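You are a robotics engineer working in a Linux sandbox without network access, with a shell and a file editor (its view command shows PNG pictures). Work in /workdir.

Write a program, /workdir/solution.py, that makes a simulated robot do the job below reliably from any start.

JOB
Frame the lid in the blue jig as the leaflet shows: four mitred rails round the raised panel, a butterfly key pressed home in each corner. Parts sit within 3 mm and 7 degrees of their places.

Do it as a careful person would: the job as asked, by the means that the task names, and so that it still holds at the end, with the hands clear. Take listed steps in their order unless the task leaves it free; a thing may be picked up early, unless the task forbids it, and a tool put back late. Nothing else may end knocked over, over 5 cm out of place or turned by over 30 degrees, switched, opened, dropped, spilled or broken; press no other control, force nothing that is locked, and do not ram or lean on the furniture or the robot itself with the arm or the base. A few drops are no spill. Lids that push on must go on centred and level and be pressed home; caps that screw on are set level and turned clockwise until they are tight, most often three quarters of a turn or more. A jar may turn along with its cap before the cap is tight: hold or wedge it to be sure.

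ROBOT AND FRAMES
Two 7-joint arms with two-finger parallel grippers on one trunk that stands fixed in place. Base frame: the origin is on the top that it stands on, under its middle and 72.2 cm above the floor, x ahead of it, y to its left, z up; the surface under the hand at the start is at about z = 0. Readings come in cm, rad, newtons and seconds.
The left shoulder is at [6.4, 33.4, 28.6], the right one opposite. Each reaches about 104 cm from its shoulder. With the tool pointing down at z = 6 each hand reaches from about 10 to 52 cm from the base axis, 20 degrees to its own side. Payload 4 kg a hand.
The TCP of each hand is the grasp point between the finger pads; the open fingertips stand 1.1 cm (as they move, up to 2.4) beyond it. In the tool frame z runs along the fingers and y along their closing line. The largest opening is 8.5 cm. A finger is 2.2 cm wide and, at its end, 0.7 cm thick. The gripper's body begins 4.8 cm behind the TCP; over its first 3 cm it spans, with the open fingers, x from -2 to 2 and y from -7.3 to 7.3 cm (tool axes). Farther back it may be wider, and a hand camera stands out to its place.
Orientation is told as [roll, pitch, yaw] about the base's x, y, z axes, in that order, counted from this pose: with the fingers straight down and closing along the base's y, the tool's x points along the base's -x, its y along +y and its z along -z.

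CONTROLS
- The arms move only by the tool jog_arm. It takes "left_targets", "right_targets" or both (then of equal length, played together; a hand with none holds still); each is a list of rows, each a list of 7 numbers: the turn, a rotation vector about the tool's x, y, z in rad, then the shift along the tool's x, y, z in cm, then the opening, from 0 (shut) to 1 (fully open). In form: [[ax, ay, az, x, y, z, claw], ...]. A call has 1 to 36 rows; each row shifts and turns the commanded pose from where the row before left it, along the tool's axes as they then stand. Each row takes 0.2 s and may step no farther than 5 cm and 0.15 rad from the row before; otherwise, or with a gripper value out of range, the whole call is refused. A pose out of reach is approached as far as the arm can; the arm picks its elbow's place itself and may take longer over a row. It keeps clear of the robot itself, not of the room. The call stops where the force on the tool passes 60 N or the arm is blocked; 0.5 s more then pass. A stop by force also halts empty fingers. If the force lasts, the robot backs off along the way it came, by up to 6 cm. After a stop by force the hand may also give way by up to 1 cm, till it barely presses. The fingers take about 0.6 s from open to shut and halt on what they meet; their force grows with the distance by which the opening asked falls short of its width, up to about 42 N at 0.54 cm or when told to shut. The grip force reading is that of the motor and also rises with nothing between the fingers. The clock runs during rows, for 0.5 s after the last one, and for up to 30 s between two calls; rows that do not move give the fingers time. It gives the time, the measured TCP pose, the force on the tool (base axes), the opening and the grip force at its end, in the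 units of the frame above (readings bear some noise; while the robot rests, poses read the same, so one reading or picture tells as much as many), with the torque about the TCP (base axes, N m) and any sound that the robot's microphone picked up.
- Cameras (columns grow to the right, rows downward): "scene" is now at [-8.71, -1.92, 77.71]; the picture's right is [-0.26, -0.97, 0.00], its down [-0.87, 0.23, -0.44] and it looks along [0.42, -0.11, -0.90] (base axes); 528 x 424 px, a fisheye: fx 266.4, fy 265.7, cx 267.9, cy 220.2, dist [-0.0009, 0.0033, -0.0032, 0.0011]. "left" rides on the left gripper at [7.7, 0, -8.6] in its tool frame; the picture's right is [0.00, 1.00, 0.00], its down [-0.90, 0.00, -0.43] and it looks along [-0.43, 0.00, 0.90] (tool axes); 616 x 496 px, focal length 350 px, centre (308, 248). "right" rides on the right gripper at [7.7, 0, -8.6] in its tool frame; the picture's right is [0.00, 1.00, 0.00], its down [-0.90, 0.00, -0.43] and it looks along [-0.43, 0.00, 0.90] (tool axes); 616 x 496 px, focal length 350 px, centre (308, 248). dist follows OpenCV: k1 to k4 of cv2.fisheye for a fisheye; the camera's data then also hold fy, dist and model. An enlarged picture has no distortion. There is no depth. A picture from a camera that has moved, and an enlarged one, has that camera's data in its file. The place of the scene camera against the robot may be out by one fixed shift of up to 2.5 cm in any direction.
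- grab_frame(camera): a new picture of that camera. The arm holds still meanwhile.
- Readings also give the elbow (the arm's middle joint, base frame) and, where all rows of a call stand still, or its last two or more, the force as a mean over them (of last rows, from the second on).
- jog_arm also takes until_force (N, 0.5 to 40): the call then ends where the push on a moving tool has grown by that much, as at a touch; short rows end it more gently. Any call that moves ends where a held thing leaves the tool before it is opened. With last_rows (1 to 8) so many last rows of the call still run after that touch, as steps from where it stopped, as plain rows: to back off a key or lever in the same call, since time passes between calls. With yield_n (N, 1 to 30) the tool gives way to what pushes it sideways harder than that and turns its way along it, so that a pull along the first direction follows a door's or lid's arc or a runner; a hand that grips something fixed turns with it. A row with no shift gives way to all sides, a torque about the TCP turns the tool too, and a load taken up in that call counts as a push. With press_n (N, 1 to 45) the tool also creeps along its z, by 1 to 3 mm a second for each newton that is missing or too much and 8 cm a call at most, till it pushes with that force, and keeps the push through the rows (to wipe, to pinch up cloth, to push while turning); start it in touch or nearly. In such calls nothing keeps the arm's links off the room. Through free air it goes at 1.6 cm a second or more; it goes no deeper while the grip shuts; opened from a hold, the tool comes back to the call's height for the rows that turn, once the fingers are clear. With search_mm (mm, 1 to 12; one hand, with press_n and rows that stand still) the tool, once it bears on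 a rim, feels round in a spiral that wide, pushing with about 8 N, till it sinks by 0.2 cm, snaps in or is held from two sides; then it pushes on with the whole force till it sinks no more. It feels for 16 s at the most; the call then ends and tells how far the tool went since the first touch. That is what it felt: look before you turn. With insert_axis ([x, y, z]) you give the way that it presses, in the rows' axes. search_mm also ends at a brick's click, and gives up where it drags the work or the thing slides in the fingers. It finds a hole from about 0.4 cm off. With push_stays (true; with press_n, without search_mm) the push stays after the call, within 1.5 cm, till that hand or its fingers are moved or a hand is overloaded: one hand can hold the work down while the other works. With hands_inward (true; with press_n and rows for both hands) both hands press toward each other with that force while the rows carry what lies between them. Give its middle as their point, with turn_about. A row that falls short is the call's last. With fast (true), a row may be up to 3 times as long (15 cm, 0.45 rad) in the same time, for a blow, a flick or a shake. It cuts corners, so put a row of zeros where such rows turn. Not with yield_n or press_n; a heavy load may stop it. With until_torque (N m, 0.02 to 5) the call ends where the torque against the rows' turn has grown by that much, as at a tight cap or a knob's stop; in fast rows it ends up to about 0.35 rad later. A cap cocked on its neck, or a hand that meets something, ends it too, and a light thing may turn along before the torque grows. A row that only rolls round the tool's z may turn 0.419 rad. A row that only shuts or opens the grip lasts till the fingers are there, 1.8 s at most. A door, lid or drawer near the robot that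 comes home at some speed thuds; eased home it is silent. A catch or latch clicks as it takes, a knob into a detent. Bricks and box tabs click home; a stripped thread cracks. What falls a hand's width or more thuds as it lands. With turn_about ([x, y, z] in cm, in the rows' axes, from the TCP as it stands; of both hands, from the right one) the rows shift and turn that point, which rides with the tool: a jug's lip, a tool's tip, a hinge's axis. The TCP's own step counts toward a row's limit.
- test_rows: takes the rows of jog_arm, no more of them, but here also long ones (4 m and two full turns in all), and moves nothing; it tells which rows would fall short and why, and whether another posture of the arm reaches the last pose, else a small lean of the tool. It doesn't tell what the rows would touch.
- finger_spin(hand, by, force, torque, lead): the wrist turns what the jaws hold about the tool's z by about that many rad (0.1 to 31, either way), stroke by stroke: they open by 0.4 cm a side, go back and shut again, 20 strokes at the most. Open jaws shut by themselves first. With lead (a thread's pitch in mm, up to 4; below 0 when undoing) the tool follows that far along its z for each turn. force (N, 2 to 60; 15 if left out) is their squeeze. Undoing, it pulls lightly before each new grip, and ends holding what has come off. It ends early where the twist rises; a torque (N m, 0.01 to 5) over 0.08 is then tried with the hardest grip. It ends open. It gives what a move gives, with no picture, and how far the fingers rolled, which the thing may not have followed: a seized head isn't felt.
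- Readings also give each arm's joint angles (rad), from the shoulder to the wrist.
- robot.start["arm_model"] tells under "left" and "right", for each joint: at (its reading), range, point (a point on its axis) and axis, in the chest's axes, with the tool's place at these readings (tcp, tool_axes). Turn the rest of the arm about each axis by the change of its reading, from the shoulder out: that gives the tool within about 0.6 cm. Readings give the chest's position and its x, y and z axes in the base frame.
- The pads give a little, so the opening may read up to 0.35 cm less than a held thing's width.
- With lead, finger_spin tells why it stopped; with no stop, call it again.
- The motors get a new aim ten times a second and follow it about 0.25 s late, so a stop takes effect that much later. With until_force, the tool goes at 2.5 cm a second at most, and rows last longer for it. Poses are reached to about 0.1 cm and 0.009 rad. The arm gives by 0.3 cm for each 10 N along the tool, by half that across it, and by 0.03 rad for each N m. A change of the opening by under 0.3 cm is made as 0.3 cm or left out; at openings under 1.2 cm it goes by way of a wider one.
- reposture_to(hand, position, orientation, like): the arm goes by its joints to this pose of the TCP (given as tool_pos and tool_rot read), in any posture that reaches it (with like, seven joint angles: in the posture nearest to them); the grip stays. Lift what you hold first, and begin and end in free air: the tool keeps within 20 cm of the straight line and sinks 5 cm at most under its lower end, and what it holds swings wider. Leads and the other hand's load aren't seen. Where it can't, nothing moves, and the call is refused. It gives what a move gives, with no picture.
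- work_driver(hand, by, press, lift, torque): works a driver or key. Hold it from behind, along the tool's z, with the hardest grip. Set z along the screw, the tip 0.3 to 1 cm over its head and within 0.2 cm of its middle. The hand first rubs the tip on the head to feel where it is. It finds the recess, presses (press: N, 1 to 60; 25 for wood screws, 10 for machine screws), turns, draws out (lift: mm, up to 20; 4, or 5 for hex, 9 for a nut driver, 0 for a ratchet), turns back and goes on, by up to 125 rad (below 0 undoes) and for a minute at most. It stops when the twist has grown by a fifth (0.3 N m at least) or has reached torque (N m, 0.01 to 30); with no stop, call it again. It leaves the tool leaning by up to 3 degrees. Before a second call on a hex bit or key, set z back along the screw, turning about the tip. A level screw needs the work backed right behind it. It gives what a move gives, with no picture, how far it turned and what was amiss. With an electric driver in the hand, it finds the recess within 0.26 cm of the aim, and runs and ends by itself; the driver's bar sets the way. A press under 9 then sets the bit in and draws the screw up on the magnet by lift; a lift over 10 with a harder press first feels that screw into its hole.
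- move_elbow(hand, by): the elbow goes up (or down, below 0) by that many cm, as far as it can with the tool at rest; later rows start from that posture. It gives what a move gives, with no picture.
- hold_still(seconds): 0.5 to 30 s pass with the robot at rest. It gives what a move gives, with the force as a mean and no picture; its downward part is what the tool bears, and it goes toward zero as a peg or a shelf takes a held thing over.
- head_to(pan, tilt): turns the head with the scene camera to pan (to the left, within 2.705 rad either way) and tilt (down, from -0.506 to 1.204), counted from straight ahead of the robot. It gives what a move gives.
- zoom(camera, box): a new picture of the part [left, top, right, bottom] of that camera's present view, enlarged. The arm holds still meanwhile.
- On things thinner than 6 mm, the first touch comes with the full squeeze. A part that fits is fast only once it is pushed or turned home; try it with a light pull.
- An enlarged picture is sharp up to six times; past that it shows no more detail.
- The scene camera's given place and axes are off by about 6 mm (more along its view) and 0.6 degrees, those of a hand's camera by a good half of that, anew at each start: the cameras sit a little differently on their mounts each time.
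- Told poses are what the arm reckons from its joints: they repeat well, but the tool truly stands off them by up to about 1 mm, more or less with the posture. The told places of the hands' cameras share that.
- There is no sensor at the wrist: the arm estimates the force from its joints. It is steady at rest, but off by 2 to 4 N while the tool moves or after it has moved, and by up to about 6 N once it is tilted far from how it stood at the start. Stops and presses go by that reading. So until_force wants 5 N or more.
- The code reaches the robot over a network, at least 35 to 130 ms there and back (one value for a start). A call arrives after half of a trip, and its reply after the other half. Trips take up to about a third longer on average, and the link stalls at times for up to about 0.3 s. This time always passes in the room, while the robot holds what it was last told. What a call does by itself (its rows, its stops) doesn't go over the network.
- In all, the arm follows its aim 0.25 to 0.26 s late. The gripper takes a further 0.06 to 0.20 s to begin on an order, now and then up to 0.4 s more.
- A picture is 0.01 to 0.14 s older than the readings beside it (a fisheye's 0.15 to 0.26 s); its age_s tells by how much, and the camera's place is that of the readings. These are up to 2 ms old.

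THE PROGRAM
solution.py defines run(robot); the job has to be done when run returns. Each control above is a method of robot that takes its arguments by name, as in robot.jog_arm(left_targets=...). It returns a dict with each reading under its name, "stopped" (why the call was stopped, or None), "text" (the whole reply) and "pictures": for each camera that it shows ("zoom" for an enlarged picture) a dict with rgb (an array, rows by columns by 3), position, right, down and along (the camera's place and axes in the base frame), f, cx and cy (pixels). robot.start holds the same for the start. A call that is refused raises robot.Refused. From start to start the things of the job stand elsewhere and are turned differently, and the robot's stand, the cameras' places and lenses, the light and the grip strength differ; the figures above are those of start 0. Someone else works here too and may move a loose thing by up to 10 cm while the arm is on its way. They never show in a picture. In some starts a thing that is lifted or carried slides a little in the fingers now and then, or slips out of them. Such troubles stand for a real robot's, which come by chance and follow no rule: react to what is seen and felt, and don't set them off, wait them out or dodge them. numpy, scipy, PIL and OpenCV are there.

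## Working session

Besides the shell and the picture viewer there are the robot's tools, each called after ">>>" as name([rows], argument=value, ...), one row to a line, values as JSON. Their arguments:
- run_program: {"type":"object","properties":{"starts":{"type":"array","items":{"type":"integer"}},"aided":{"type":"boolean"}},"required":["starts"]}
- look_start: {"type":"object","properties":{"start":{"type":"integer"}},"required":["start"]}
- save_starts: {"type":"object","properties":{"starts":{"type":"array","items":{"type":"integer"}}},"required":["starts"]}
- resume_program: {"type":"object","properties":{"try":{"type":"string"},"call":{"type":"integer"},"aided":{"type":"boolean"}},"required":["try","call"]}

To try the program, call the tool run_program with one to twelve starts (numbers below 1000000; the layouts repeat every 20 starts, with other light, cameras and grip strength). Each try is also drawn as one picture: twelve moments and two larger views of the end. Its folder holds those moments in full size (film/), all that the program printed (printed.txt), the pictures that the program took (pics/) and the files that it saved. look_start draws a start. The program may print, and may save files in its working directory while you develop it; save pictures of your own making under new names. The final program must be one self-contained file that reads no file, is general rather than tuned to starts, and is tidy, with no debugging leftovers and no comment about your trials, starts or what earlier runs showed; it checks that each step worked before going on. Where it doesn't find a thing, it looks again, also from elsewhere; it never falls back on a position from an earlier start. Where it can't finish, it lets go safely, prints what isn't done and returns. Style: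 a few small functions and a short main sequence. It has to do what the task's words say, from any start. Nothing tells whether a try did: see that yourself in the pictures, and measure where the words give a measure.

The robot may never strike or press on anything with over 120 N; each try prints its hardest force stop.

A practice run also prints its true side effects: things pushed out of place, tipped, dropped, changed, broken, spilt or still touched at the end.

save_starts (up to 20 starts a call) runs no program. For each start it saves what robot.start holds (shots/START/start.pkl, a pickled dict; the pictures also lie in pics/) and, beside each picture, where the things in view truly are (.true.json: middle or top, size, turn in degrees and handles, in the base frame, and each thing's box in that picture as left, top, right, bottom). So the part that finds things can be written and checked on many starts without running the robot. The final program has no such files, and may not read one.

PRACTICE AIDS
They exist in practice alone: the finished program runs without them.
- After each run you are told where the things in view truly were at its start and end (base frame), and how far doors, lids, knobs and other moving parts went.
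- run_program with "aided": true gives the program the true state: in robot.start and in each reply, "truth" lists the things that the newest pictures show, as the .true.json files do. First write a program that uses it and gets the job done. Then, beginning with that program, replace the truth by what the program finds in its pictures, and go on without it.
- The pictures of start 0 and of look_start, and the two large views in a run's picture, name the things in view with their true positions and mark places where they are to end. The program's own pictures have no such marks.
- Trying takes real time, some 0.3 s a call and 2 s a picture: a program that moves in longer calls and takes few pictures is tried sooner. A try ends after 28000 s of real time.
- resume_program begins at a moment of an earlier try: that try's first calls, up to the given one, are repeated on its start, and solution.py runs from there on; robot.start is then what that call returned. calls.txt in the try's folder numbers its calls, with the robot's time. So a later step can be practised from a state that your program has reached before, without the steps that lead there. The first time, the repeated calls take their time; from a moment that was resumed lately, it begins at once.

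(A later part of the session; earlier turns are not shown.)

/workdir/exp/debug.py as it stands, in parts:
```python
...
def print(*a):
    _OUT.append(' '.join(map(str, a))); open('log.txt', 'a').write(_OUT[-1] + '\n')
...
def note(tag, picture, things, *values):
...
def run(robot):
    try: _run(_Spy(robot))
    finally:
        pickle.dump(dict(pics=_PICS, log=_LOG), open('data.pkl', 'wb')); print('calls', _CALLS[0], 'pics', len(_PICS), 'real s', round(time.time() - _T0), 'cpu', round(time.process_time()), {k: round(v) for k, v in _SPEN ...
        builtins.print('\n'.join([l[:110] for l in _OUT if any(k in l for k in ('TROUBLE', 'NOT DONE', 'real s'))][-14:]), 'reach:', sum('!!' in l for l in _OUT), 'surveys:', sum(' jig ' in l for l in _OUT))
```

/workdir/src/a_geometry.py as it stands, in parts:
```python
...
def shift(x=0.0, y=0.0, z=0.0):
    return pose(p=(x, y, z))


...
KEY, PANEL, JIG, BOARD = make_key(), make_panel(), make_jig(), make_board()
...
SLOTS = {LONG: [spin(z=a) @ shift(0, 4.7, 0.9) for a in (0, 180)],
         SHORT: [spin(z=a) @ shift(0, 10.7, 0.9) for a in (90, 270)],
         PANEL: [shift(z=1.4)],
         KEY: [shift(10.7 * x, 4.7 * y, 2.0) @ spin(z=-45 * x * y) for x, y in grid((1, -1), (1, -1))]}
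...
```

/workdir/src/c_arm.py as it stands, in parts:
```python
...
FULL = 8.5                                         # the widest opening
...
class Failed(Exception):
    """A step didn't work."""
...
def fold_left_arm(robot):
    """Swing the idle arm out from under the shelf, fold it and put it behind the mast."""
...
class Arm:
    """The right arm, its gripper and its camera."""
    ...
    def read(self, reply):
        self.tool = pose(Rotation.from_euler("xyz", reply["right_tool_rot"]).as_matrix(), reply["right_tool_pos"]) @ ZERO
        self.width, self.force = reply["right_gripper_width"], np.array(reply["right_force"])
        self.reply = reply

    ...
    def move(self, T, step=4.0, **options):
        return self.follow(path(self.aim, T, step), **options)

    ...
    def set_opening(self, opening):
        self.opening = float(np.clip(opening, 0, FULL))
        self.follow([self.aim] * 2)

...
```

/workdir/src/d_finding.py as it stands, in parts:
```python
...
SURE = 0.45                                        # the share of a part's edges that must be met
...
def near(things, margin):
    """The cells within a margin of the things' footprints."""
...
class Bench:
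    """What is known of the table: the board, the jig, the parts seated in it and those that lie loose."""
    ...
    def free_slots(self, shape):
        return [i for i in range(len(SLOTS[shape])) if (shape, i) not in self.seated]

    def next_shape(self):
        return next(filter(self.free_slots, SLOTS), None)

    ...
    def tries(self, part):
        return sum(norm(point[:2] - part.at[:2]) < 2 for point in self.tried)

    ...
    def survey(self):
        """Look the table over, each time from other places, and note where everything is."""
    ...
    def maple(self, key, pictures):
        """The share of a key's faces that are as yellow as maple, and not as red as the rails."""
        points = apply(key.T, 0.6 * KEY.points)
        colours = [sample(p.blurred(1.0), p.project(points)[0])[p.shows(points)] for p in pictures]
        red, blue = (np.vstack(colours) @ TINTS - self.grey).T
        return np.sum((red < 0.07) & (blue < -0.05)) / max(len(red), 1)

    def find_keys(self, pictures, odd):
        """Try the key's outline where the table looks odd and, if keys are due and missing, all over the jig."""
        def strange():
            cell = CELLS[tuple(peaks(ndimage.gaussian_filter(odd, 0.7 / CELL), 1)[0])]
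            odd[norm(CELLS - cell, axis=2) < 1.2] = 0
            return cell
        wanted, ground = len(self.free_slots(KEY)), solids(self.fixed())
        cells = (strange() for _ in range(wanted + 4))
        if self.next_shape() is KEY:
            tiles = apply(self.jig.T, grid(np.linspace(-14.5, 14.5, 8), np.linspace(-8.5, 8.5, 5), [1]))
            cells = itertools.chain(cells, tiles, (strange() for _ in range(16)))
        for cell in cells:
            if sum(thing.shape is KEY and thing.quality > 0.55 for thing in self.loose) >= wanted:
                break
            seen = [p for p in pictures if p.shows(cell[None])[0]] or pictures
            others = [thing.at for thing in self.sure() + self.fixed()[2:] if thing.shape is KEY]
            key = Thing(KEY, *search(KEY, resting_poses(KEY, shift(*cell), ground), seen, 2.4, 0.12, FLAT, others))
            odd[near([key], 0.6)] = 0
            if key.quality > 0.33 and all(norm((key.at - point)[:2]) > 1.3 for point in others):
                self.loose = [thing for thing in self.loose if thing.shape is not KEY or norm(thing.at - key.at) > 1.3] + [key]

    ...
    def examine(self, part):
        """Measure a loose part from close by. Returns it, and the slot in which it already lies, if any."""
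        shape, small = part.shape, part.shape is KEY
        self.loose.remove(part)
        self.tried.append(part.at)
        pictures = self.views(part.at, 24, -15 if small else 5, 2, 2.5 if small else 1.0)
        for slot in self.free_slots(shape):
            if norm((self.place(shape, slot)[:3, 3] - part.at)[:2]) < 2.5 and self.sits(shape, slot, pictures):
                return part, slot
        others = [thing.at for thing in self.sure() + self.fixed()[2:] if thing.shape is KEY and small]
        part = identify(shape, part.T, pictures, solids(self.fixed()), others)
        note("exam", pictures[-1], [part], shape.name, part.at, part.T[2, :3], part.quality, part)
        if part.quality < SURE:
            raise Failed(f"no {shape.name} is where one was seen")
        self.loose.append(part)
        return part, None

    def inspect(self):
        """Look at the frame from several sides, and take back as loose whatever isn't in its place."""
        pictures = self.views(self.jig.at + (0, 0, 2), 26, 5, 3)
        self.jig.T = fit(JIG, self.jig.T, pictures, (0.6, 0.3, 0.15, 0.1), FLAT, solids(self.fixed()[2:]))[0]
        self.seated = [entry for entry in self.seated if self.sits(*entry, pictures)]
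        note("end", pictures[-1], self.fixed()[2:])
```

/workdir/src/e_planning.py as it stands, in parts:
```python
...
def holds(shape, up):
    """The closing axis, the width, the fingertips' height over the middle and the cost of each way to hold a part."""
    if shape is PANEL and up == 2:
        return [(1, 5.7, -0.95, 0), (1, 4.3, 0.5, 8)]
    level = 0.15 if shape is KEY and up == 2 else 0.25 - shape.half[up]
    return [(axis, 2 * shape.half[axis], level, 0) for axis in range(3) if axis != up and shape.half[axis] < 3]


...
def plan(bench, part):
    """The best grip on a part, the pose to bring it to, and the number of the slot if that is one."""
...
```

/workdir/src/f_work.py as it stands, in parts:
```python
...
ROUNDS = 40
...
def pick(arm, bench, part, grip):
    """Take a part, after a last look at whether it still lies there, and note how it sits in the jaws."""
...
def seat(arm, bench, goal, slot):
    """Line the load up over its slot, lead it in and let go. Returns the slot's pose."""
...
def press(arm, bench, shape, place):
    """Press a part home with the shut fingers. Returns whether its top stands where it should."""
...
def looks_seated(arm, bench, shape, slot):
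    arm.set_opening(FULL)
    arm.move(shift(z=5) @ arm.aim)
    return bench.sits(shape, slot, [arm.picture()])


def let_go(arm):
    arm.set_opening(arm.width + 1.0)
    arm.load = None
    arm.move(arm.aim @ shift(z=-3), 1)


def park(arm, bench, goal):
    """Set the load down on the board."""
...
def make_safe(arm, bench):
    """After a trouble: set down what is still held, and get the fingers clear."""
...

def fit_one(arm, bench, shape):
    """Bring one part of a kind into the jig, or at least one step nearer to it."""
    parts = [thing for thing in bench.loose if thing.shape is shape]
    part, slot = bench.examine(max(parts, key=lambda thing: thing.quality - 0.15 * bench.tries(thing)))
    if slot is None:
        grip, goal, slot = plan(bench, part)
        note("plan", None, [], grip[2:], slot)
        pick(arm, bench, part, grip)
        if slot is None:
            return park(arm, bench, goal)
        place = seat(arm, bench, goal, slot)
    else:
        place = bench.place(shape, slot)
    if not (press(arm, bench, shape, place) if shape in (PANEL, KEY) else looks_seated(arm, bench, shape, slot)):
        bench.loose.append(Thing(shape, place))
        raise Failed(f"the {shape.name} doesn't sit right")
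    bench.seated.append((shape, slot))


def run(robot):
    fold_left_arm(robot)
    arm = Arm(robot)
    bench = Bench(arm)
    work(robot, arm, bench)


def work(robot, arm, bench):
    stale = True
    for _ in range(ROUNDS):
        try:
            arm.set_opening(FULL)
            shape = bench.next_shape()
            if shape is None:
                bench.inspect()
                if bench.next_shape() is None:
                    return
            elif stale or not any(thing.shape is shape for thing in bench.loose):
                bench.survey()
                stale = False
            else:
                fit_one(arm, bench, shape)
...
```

```bash
cd /workdir; python - <<'E'
p='src/d_finding.py'; s=open(p).read()
s=s.replace('''            odd[near([key], 0.6)] = 0
''','''            key.quality *= self.maple(key, seen)
            odd[near([key], 0.6)] = 0
''')
s=s.replace('''"""Measure a loose part from close by. Returns it, and the slot in which it already lies, if any."""''','''"""Measure a loose part from close by. Returns it, if it is there, and the slot in which it already lies, if any."""''')
s=s.replace('''        note("exam", pictures[-1], [part], shape.name, part.at, part.T[2, :3], part.quality, part)
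        if part.quality < SURE:
            raise Failed(f"no {shape.name} is where one was seen")
''','''        note("exam", pictures[-1], [part], shape.name, part.at, part.T[2, :3], part.quality, part)
        if part.quality < SURE or small and self.maple(part, pictures) < 0.6:
            note("TROUBLE absent", None, [], shape.name)
            return None, None
''')
open(p,'w').write(s)
p='src/e_planning.py'; s=open(p).read()
s=s.replace('''    level = 0.15 if shape is KEY and up == 2 else 0.25 - shape.half[up]
    return [(axis, 2 * shape.half[axis], level, 0) for axis in range(3) if axis != up and shape.half[axis] < 3]
''','''    low = 0.25 - shape.half[up]
    levels = [(0.15, 0)] if shape is KEY and up == 2 else [(low, 0), (0.0, 6)]
    return [(axis, 2 * shape.half[axis], *level) for axis in range(3) if axis != up and shape.half[axis] < 3 for level in levels]
''')
open(p,'w').write(s)
p='src/f_work.py'; s=open(p).read()
i=s.index('def fit_one')
s=s[:i]+'''def fit_one(arm, bench, shape):
    """Bring one part of a kind into the jig, or at least one step nearer to it."""
    parts = [thing for thing in bench.loose if thing.shape is shape]
    part, slot = bench.examine(max(parts, key=lambda thing: thing.quality - 0.15 * bench.tries(thing)))
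    if part is None:
        return
    if slot is None:
        grip, goal, slot = plan(bench, part)
        note("plan", None, [], grip[2:], slot)
        pick(arm, bench, part, grip)
        if slot is None:
            return park(arm, bench, goal)
        place = seat(arm, bench, goal, slot)
    else:
        place = bench.place(shape, slot)
    if not (press(arm, bench, shape, place) if shape in (PANEL, KEY) else looks_seated(arm, bench, shape, slot)):
        raise Failed(f"the {shape.name} doesn't sit right")
    bench.seated.append((shape, slot))


def advance(arm, bench):
    """Take the next step. Returns whether the lid has been seen to be complete."""
    arm.set_opening(FULL)
    shape = bench.next_shape()
    if shape is None:
        bench.inspect()
        return bench.next_shape() is None
    if any(thing.shape is shape for thing in bench.loose):
        fit_one(arm, bench, shape)
    else:
        bench.survey()
    return False


def work(robot, arm, bench):
    """Go on step by step; after a step that failed, look at everything anew."""
    for _ in range(ROUNDS):
        try:
            if advance(arm, bench):
                return True
        except (Failed, robot.Refused) as trouble:
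            print("Trying again:", trouble)
            make_safe(arm, bench)
            bench.loose.clear()
    return False


def run(robot):
    arm = Arm(robot)
    bench = Bench(arm)
    try:
        fold_left_arm(robot)
        if work(robot, arm, bench):
            print("The lid is framed.")
            return
    except (Failed, robot.Refused) as trouble:
        print("Stopped:", trouble)
    let_go(arm)
    arm.move(shift(z=8) @ arm.aim)
    missing = [shape.name for shape in SLOTS for _ in bench.free_slots(shape)]
    print("Not done:", ", ".join(missing) or "the last look at the frame")
'''
open(p,'w').write(s)
p='exp/debug.py'; s=open(p).read()
s=s.replace("('TROUBLE', 'NOT DONE', 'real s')","('TROUBLE', 'Trying again', 'Not done', 'Stopped:', 'framed', 'real s')")
open(p,'w').write(s)
E
./build.sh exp/debug.py; python -c "import solution"
```

```text
(no output)
```

>>> run_program(starts=[1,6,19,3], aided=true)

```text
start 1: the program ran to its end; ended at 908 s after 441 calls; force stops 0; side effects: none; picture: runs/021_start1/film.png
truly, at the start (base frame, cm): blue framing jig middle [33.6, -31.5, 2.7], turned -45.0 degrees; long mitred rail middle [19.2, -16.8, 2.1], turned 45.0 degrees; short mitred rail middle [4.8, -10.9, 2.1], turned 45.0 degrees; long mitred rail middle [14.1, -11.7, 2.1], turned 45.0 degrees; short mitred rail middle [20.9, 3.5, 2.1], turned -143.0 degrees; raised pine panel middle [47.4, -48.1, 2.6], turned 45.0 degrees; maple butterfly key middle [44.6, -65.5, 0.7], turned -32.0 degrees; maple butterfly key middle [45.1, -61.0, 2.4], turned 121.0 degrees; maple butterfly key middle [59.4, -44.7, 2.4], turned 86.0 degrees; maple butterfly key middle [59.3, -51.7, 2.4], turned -157.0 degrees; framed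 lid leaflet middle [55.1, -9.9, 13.3], turned -45.0 degrees; lid parts board middle [35.7, -29.4, 0.6], turned -45.0 degrees
truly, at the end (base frame, cm): blue framing jig middle [33.6, -31.5, 2.7], turned -45.0 degrees; long mitred rail middle [37.0, -28.2, 4.1], turned 135.0 degrees; short mitred rail middle [26.0, -23.9, 4.1], turned -135.0 degrees; long mitred rail middle [30.3, -34.8, 4.1], turned -45.0 degrees; short mitred rail middle [41.2, -39.1, 4.1], turned 45.0 degrees; raised pine panel middle [33.6, -31.5, 4.6], turned -45.0 degrees; maple butterfly key middle [37.8, -42.4, 5.2], turned -180.0 degrees; maple butterfly key middle [29.4, -20.6, 5.2], turned -180.0 degrees; maple butterfly key middle [22.7, -27.3, 5.2], turned 90.0 degrees; maple butterfly key middle [44.5, -35.8, 5.2], turned -90.0 degrees; lid parts board middle [35.7, -29.4, 0.6], turned -45.0 degrees; framed lid leaflet middle [55.1, -9.9, 13.3], turned -45.0 degrees
Trying again: the panel has moved
Trying again: the key slipped out
322 TROUBLE absent key
327 TROUBLE absent key
332 TROUBLE absent key
337 TROUBLE absent key
Trying again: the key slipped out
368 TROUBLE absent key
Trying again: a place to look from wasn't reached
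The lid is framed.
calls 441 pics 114 real s 1257 cpu 101 {'reposture_to': 125, 'jog_arm': 842, 'grab_frame': 85, 'move_elbow': 8 reach: 8 surveys: 5

start 6: the program ran to its end; ended at 600 s after 323 calls; force stops 0; side effects: none; picture: runs/021_start6/film.png
truly, at the start (base frame, cm): blue framing jig middle [39.1, -22.8, 2.7], turned 46.0 degrees; long mitred rail middle [26.3, -9.8, 2.1], turned 45.0 degrees; short mitred rail middle [11.9, -3.8, 2.1], turned 45.0 degrees; long mitred rail middle [21.2, -4.7, 2.1], turned 45.0 degrees; short mitred rail middle [21.4, 11.9, 2.1], turned -154.0 degrees; raised pine panel middle [45.3, -51.0, 2.2], turned 146.0 degrees; maple butterfly key middle [60.0, -53.5, 2.4], turned 73.0 degrees; maple butterfly key middle [61.1, -57.9, 2.4], turned 62.0 degrees; maple butterfly key middle [65.1, -41.4, 2.4], turned -128.0 degrees; maple butterfly key middle [76.5, -48.7, 0.7], turned -143.0 degrees; framed lid leaflet middle [62.2, -2.9, 13.3], turned -45.0 degrees; lid parts board middle [42.8, -22.3, 0.6], turned -45.0 degrees
truly, at the end (base frame, cm): blue framing jig middle [39.1, -22.8, 2.7], turned 46.0 degrees; long mitred rail middle [35.7, -19.6, 4.1], turned -134.0 degrees; short mitred rail middle [46.6, -15.1, 4.1], turned 136.0 degrees; long mitred rail middle [42.5, -26.1, 4.1], turned 46.0 degrees; short mitred rail middle [31.6, -30.5, 4.1], turned -44.0 degrees; raised pine panel middle [39.1, -22.8, 4.6], turned -134.0 degrees; maple butterfly key middle [35.0, -33.8, 5.2], turned -179.0 degrees; maple butterfly key middle [28.2, -27.2, 5.2], turned 91.0 degrees; maple butterfly key middle [43.1, -11.9, 5.2], turned 1.0 degrees; maple butterfly key middle [49.9,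 -18.4, 5.2], turned 91.0 degrees; lid parts board middle [42.8, -22.3, 0.6], turned -45.0 degrees; framed lid leaflet middle [62.2, -2.9, 13.3], turned -45.0 degrees
Trying again: the short rail didn't go in
The lid is framed.
calls 323 pics 77 real s 861 cpu 36 {'reposture_to': 50, 'jog_arm': 654, 'grab_frame': 64, 'zoom': 32} reach: 0 surveys: 2

start 19: the program ran to its end; ended at 931 s after 426 calls; force stops 0; side effects: none; picture: runs/021_start19/film.png
truly, at the start (base frame, cm): blue framing jig middle [37.1, -27.9, 2.7], turned -45.0 degrees; long mitred rail middle [25.9, -12.9, 2.1], turned 46.0 degrees; short mitred rail middle [8.3, -7.4, 2.1], turned 45.0 degrees; long mitred rail middle [17.7, -8.2, 2.1], turned 45.0 degrees; short mitred rail middle [26.1, 11.6, 1.6], turned -45.0 degrees; raised pine panel middle [41.2, -52.2, 2.5], turned 40.0 degrees; maple butterfly key middle [62.7, -57.2, 2.4], turned -78.0 degrees; maple butterfly key middle [60.2, -48.2, 2.4], turned -144.0 degrees; maple butterfly key middle [65.3, -52.6, 2.4], turned 15.0 degrees; framed lid leaflet middle [58.7, -6.4, 13.3], turned -45.0 degrees; lid parts board middle [39.2, -25.8, 0.6], turned -45.0 degrees
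truly, at the end (base frame, cm): blue framing jig middle [37.1, -27.9, 2.7], turned -45.0 degrees; long mitred rail middle [40.4, -24.6, 4.1], turned 135.0 degrees; short mitred rail middle [8.3, -7.4, 2.1], turned 45.0 degrees; long mitred rail middle [33.7, -31.2, 4.1], turned -45.0 degrees; short mitred rail middle [44.7, -35.6, 4.1], turned 45.0 degrees; raised pine panel middle [41.2, -52.2, 2.5], turned 40.0 degrees; maple butterfly key middle [25.0, -33.5, 2.4], turned -57.0 degrees; maple butterfly key middle [60.2, -48.2, 2.4], turned -144.0 degrees; lid parts board middle [39.2, -25.8, 0.6], turned -45.0 degrees; framed lid leaflet middle [58.7, -6.4, 13.3], turned -45.0 degrees
Trying again: the short rail can't be gripped where it lies
Trying again: the short rail can't be gripped where it lies
Trying again: the short rail can't be gripped where it lies
Trying again: the short rail can't be gripped where it lies
Trying again: the short rail can't be gripped where it lies
Trying again: the short rail can't be gripped where it lies
Trying again: the short rail can't be gripped where it lies
Trying again: the short rail can't be gripped where it lies
Trying again: the short rail can't be gripped where it lies
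Trying again: the short rail can't be gripped where it lies
Trying again: the short rail can't be gripped where it lies
Trying again: the short rail can't be gripped where it lies
Not done: short rail, panel, key, key, key, key
calls 426 pics 133 real s 1188 cpu 125 {'reposture_to': 379, 'jog_arm': 451, 'grab_frame': 162, 'move_elbow':  reach: 0 surveys: 19

start 3: the program ran to its end; ended at 1525 s after 534 calls; force stops 0; side effects: none; picture: runs/021_start3/film.png
truly, at the start (base frame, cm): blue framing jig middle [39.1, -24.8, 2.6], turned 44.0 degrees; long mitred rail middle [29.8, -13.3, 2.1], turned 45.0 degrees; short mitred rail middle [15.4, -7.4, 2.1], turned 45.0 degrees; long mitred rail middle [24.7, -8.2, 2.1], turned 45.0 degrees; short mitred rail middle [23.0, 9.3, 1.8], turned 9.0 degrees; raised pine panel middle [58.0, -44.6, 2.6], turned 45.0 degrees; maple butterfly key middle [61.9, -63.7, 2.4], turned 176.0 degrees; maple butterfly key middle [67.2, -55.9, 2.4], turned -90.0 degrees; maple butterfly key middle [71.8, -45.1, 2.4], turned -112.0 degrees; maple butterfly key middle [64.3, -46.1, 2.4], turned 77.0 degrees; framed lid leaflet middle [65.7, -6.4, 13.3], turned -45.0 degrees; lid parts board middle [46.3, -25.8, 0.6], turned -45.0 degrees
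truly, at the end (base frame, cm): blue framing jig middle [39.1, -24.9, 2.6], turned 44.0 degrees; long mitred rail middle [35.8, -21.5, 4.0], turned -136.0 degrees; short mitred rail middle [46.7, -17.4, 4.1], turned 135.0 degrees; long mitred rail middle [42.4, -28.2, 4.0], turned 44.0 degrees; short mitred rail middle [31.5, -32.4, 3.9], turned -46.0 degrees; raised pine panel middle [39.1, -24.9, 4.5], turned 44.0 degrees; maple butterfly key middle [34.8, -35.8, 5.0], turned -1.0 degrees; maple butterfly key middle [36.8, -2.6, 1.9], turned 128.0 degrees; maple butterfly key middle [34.7, -12.0, 2.4], turned 65.0 degrees; maple butterfly key middle [43.4, -14.0, 5.2], turned 179.0 degrees; lid parts board middle [46.3, -25.8, 0.6], turned -45.0 degrees
373 TROUBLE absent key
388 TROUBLE absent key
393 TROUBLE absent key
Trying again: the key can't be gripped where it lies
443 TROUBLE absent key
448 TROUBLE absent key
463 TROUBLE absent key
Trying again: the key has moved
488 TROUBLE absent key
Trying again: the key can't be gripped where it lies
509 TROUBLE absent key
Trying again: the fingers met something beside the key
Not done: key, key, key
calls 534 pics 158 real s 2278 cpu 422 {'reposture_to': 334, 'jog_arm': 1248, 'grab_frame': 119, 'move_elbow': reach: 0 surveys: 15
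```

```bash
cd /workdir; sed -n 1,200p runs/021_start3/log.txt | grep -v -E ' (step|held|load|place|pick) ' | cut -c1-230 | head -150
```

```text
 21 jig    [ 39.03 -24.82   3.19] -135.92 0.74 r[-0.04 -0.05 -0.28] t[0.365 0.057 0.445]
 21 loose  (l [25. -8.  2.] 0.85) (l [ 30. -13.   2.] 0.84) (s [15. -7.  2.] 0.88) (s [23.  9.  2.] 0.79) (p [ 58. -44.   3.] 0.85) (k [ 72. -45.   2.] 0.48) (k [ 62. -64.   2.] 0.65) (k [ 67. -56.   2.] 0.58) (k [ 64. -46.   2.] 
 26 exam   long rail [24.65 -8.19  2.1 ] [0. 0. 1.] 0.74 TRUE d=[-0.05  0.01  0.  ] tilt 0
 26 plan   (3.60 5.20 2 1 0) 0
 32 grip   3.60 3.60 25.70 [ 0.69  0.61 -0.29  2.17  0.41  0.42 -0.53]
 41 floor  r[ 0.01 -0.03  0.05] t[0.055 0.078 0.102] [-0.9  1.4  0.4] 0.14
 46 sits   long rail 0 0.89 0.12 0.10
 51 exam   long rail [ 29.73 -13.37   2.1 ] [ 0. -0.  1.] 0.75 TRUE d=[-0.07 -0.07  0.  ] tilt 0
 51 plan   (3.60 5.20 2 1 0) 1
 58 grip   3.60 3.60 26.20 [ 0.6   0.58 -0.12  2.18  0.16  0.39 -0.08]
 68 floor  r[-0.19  0.02 -0.1 ] t[0.053 0.036 0.023] [1.6 0.  0. ] 0.09
 73 sits   long rail 1 0.82 0.02 0.05
 79 exam   short rail [15.33 -7.35  2.1 ] [ 0. -0.  1.] 0.68 TRUE d=[-0.07  0.05  0.  ] tilt 0
 79 plan   (3.60 5.20 2 1 0) 0
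 85 grip   3.60 3.60 25.50 [ 1.13  0.52 -0.09  2.39  0.18  0.24 -0.6 ]
 95 floor  r[-0.23  0.01 -0.16] t[0.041 0.01  0.071] [-1.4  1.4  2.8] 0.28
100 sits   short rail 0 0.87 0.10 0.33
105 exam   short rail [23.03  9.31  1.81] [-0.16  0.16  0.97] 0.72 TRUE d=[0.03 0.01 0.01] tilt 17
105 plan   (3.60 5.20 2 1 0) 1
111 grip   3.64 3.60 25.60 [ 1.36  0.77  0.07  1.72  0.24  0.75 -1.35]
122 floor  r[-0.3  -0.16 -0.04] t[ 0.051  0.038 -0.075] [-0.9  0.9  2.4] 0.32
127 sits   short rail 1 0.72 0.11 0.58
132 exam   panel [ 57.9 -44.6   2.6] [0. 0. 1.] 0.63 TRUE d=[-0.1  0.   0. ] tilt 0
132 plan   (5.70 7.30 2 1 0) 0
138 grip   5.71 5.70 25.90 [-0.26  0.85 -0.11  1.49  0.13  0.81  0.89]
147 floor  r[ 0.05 -0.1  -0.01] t[ 0.012 -0.009  1.567] [ 0.2 -0.1  0.7] -0.08
153 press  -0.12 [-3.6 -0.4 14.4]
159 exam   key [ 61.83 -63.69   2.4 ] [0. 0. 1.] 0.66 TRUE d=[-0.07  0.01 -0.  ] tilt 0
159 plan   (2.40 4.00 2 0 0) 0
165 grip   2.40 2.40 25.30 [-0.35  1.04  0.36  1.04 -0.35  1.12 -0.94]
174 search r[-0.12  0.05  0.1 ] t[-0.06   0.267 -0.363] [0.3 0.9 2. ]
175 floor  r[-0.12  0.05  0.1 ] t[-0.07   0.267 -0.363] [0.  0.7 4.3] 0.08
181 press  -0.25 [-6.1  1.3 34. ]
Trying again: the key doesn't sit right
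194 jig    [ 39.   -24.8    3.19] -135.81 0.66 r[-0.04 -0.05 -0.28] t[0.365 0.057 0.445]
194 loose  (k [ 67. -56.   2.] 0.52) (k [ 64. -46.   2.] 0.69) (k [ 46. -21.   4.] 0.33) (k [ 76. -74.   1.] 0.70) (k [ 72. -45.   2.] 0.43)
199 exam   key [ 78.21 -71.72   0.93] [-0.09  1.    0.  ] 0.24 TRUE d=[ 43.41 -36.02  -4.07] tilt 0
199 TROUBLE absent key
204 exam   key [ 64.21 -46.21   2.4 ] [0. 0. 1.] 0.78 TRUE d=[-0.09 -0.11 -0.  ] tilt 0
204 plan   (2.40 4.00 2 0 0) 0
210 grip   2.40 2.40 25.60 [-0.19  0.93  0.07  1.25 -0.06  0.96  0.05]
218 search r[-0.46  0.05 -0.87] t[-0.196  0.133  1.984] [-1.3  5.   9.5]
219 floor  r[-0.35 -0.07 -0.06] t[-0.15   0.18   2.014] [0.8 1.4 3.6] 2.50
Trying again: the key didn't go in
233 jig    [ 39.03 -24.83   3.19] -135.81 0.69 r[-0.04 -0.05 -0.28] t[0.365 0.057 0.445]
233 loose  (k [ 72. -45.   2.] 0.43) (k [ 52. -36.   2.] 0.42) (k [ 84. -65.   1.] 0.69) (k [ 67. -56.   2.] 0.41)
238 exam   key [ 82.92 -66.24   1.31] [-0.99 -0.12 -0.  ] 0.29 TRUE d=[ 30.42 -30.14  -1.09] tilt 0
238 TROUBLE absent key
243 exam   key [ 71.67 -45.22   2.4 ] [-0.  0.  1.] 0.78 TRUE d=[-0.13 -0.12 -0.  ] tilt 0
243 plan   (2.40 4.00 2 0 0) 0
249 grip   2.40 2.40 26.00 [-0.06  1.11  0.36  0.86 -0.35  1.22 -0.03]
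258 search r[-0.12 -0.24  0.28] t[-0.288 -0.038  2.01 ] [-1.2  4.2  9.4]
259 floor  r[-0.12 -0.36  0.22] t[-0.303 -0.048  2.02 ] [-0.2  1.4  2.2] 2.46
Trying again: the key didn't go in
273 jig    [ 39.04 -24.86   3.19] -135.74 0.66 r[-0.04 -0.05 -0.28] t[0.365 0.057 0.445]
273 loose  (k [ 67. -56.   2.] 0.50) (k [ 52. -36.   2.] 0.34)
278 exam   key [ 67.05 -56.04   2.4 ] [-0. -0.  1.] 0.82 TRUE d=[-0.15 -0.14 -0.  ] tilt 0
278 plan   (2.40 4.00 2 0 0) 0
284 grip   2.40 2.40 26.20 [-0.32  1.05  0.1   0.96 -0.1   1.13  0.42]
292 search r[-0.26 -0.3   0.22] t[-0.333 -0.069  1.967] [-2.7  4.2 10.5]
293 floor  r[-0.03 -0.07  0.27] t[-0.364 -0.058  1.987] [-0.3  1.1  3. ] 2.35
Trying again: the key didn't go in
307 jig    [ 39.06 -24.84   3.19] -135.77 0.67 r[-0.04 -0.05 -0.28] t[0.365 0.057 0.445]
307 loose  (k [ 53. -36.   2.] 0.37)
312 exam   key [ 52.58 -36.24   2.4 ] [0. 0. 1.] 0.57 TRUE d=[-0.12 -0.14  0.  ] tilt 0
312 plan   (2.40 4.00 2 0 0) 0
318 grip   2.44 2.40 25.90 [-0.21  0.72 -0.2   1.76  0.21  0.68  1.44]
326 search r[-0.21 -0.25  0.76] t[-0.356  0.071  1.175] [-1.   3.2  9.2]
327 floor  r[0.07 0.16 0.3 ] t[-0.34   0.118  1.205] [-0.7  1.5  3.6] 2.38
Trying again: the key didn't go in
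341 jig    [ 39.05 -24.85   3.19] -135.75 0.64 r[-0.04 -0.05 -0.28] t[0.365 0.057 0.445]
341 loose  (k [ 53. -36.   2.] 0.39) (k [24. 10.  1.] 0.35)
346 exam   key [ 52.67 -36.44   2.4 ] [ 0. -0.  1.] 0.54 TRUE d=[-0.03 -0.14  0.  ] tilt 0
346 plan   (2.40 4.00 2 0 0) 3
352 grip   2.40 2.40 26.00 [-0.19  0.72 -0.16  1.76  0.16  0.67  1.48]
360 search r[ 0.02  0.21 -0.52] t[ 0.093  0.152 -0.077] [1.1 0.5 3.2]
361 floor  r[ 0.02  0.21 -0.52] t[ 0.093  0.152 -0.077] [1.  0.6 2.6] 0.32
367 press  0.19 [-0.1  0.3 22.5]
373 exam   key [25.58 10.36  1.39] [-1.   -0.   -0.05] 0.27 TRUE d=[-17.82  24.46  -3.81] tilt 1
373 TROUBLE absent key
383 jig    [ 39.03 -24.85   3.19] -135.73 0.66 r[-0.04 -0.05 -0.28] t[0.365 0.057 0.445]
383 loose  (k [ 76. -74.   1.] 0.70) (k [ 46. -21.   4.] 0.33)
388 exam   key [ 78.58 -71.48   0.7 ] [-0.  1.  0.] 0.18 TRUE d=[ 43.78 -35.68  -4.3 ] tilt 0
388 TROUBLE absent key
393 exam   key [ 44.91 -20.89   5.61] [-0.11  0.99  0.05] 0.41 TRUE d=[ 1.51 -6.79  0.41] tilt 1
393 TROUBLE absent key
403 jig    [ 39.05 -24.83   3.19] -135.78 0.70 r[-0.04 -0.05 -0.28] t[0.365 0.057 0.445]
403 loose  (k [ 95. -56.   1.] 0.35)
408 exam   key [ 96.67 -53.73  -0.87] [0.31 0.93 0.18] 0.65 TRUE d=[ 61.87 -17.93  -5.87] tilt 0
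Trying again: the key can't be gripped where it lies
420 jig    [ 39.04 -24.83   3.19] -135.76 0.66 r[-0.04 -0.05 -0.28] t[0.365 0.057 0.445]
420 loose 
429 jig    [ 39.06 -24.83   3.19] -135.77 0.68 r[-0.04 -0.05 -0.28] t[0.365 0.057 0.445]
429 loose 
438 jig    [ 39.07 -24.84   3.19] -135.75 0.64 r[-0.04 -0.05 -0.28] t[0.365 0.057 0.445]
438 loose  (k [ 43. -19.   7.] 0.36) (k [16.  1.  2.] 0.34)
443 exam   key [ 42.95 -18.93   6.71] [0. 1. 0.] 0.41 TRUE d=[-0.25 -4.63 -0.89] tilt 1
443 TROUBLE absent key
448 exam   key [16.84  0.27  2.4 ] [-1. -0. -0.] 0.20 TRUE d=[-26.56  14.37  -2.8 ] tilt 1
448 TROUBLE absent key
458 jig    [ 39.04 -24.84   3.19] -135.72 0.66 r[-0.04 -0.05 -0.28] t[0.365 0.057 0.445]
458 loose  (k [ 76. -74.   1.] 0.69) (k [ 46. -21.   4.] 0.33)
463 exam   key [ 78.28 -71.1    1.2 ] [-1. -0.  0.] 0.18 TRUE d=[ 43.48 -35.3   -3.8 ] tilt 0
463 TROUBLE absent key
468 exam   key [ 45.19 -19.27   7.04] [-0.99 -0.05  0.14] 0.47 TRUE d=[ 1.99 -4.97 -0.56] tilt 1
468 plan   (1.40 3.00 0 1 -20) None
Trying again: the key has moved
483 jig    [ 39.06 -24.82   3.19] -135.77 0.68 r[-0.04 -0.05 -0.28] t[0.365 0.057 0.445]
483 loose  (k [ 44. -20.   4.] 0.34) (k [ 84. -65.   1.] 0.69)
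488 exam   key [ 82.71 -66.52   1.21] [-1.   -0.09  0.  ] 0.26 TRUE d=[ 47.91 -30.72  -3.79] tilt 0
488 TROUBLE absent key
493 exam   key [ 45.26 -21.29   4.24] [0.05 1.   0.03] 0.46 TRUE d=[ 1.86 -7.19 -0.96] tilt 1
Trying again: the key can't be gripped where it lies
504 jig    [ 39.04 -24.84   3.19] -135.75 0.67 r[-0.04 -0.05 -0.28] t[0.365 0.057 0.445]
504 loose  (k [ 43. -19.   7.] 0.34) (k [ 35. -31.   7.] 0.33)
```

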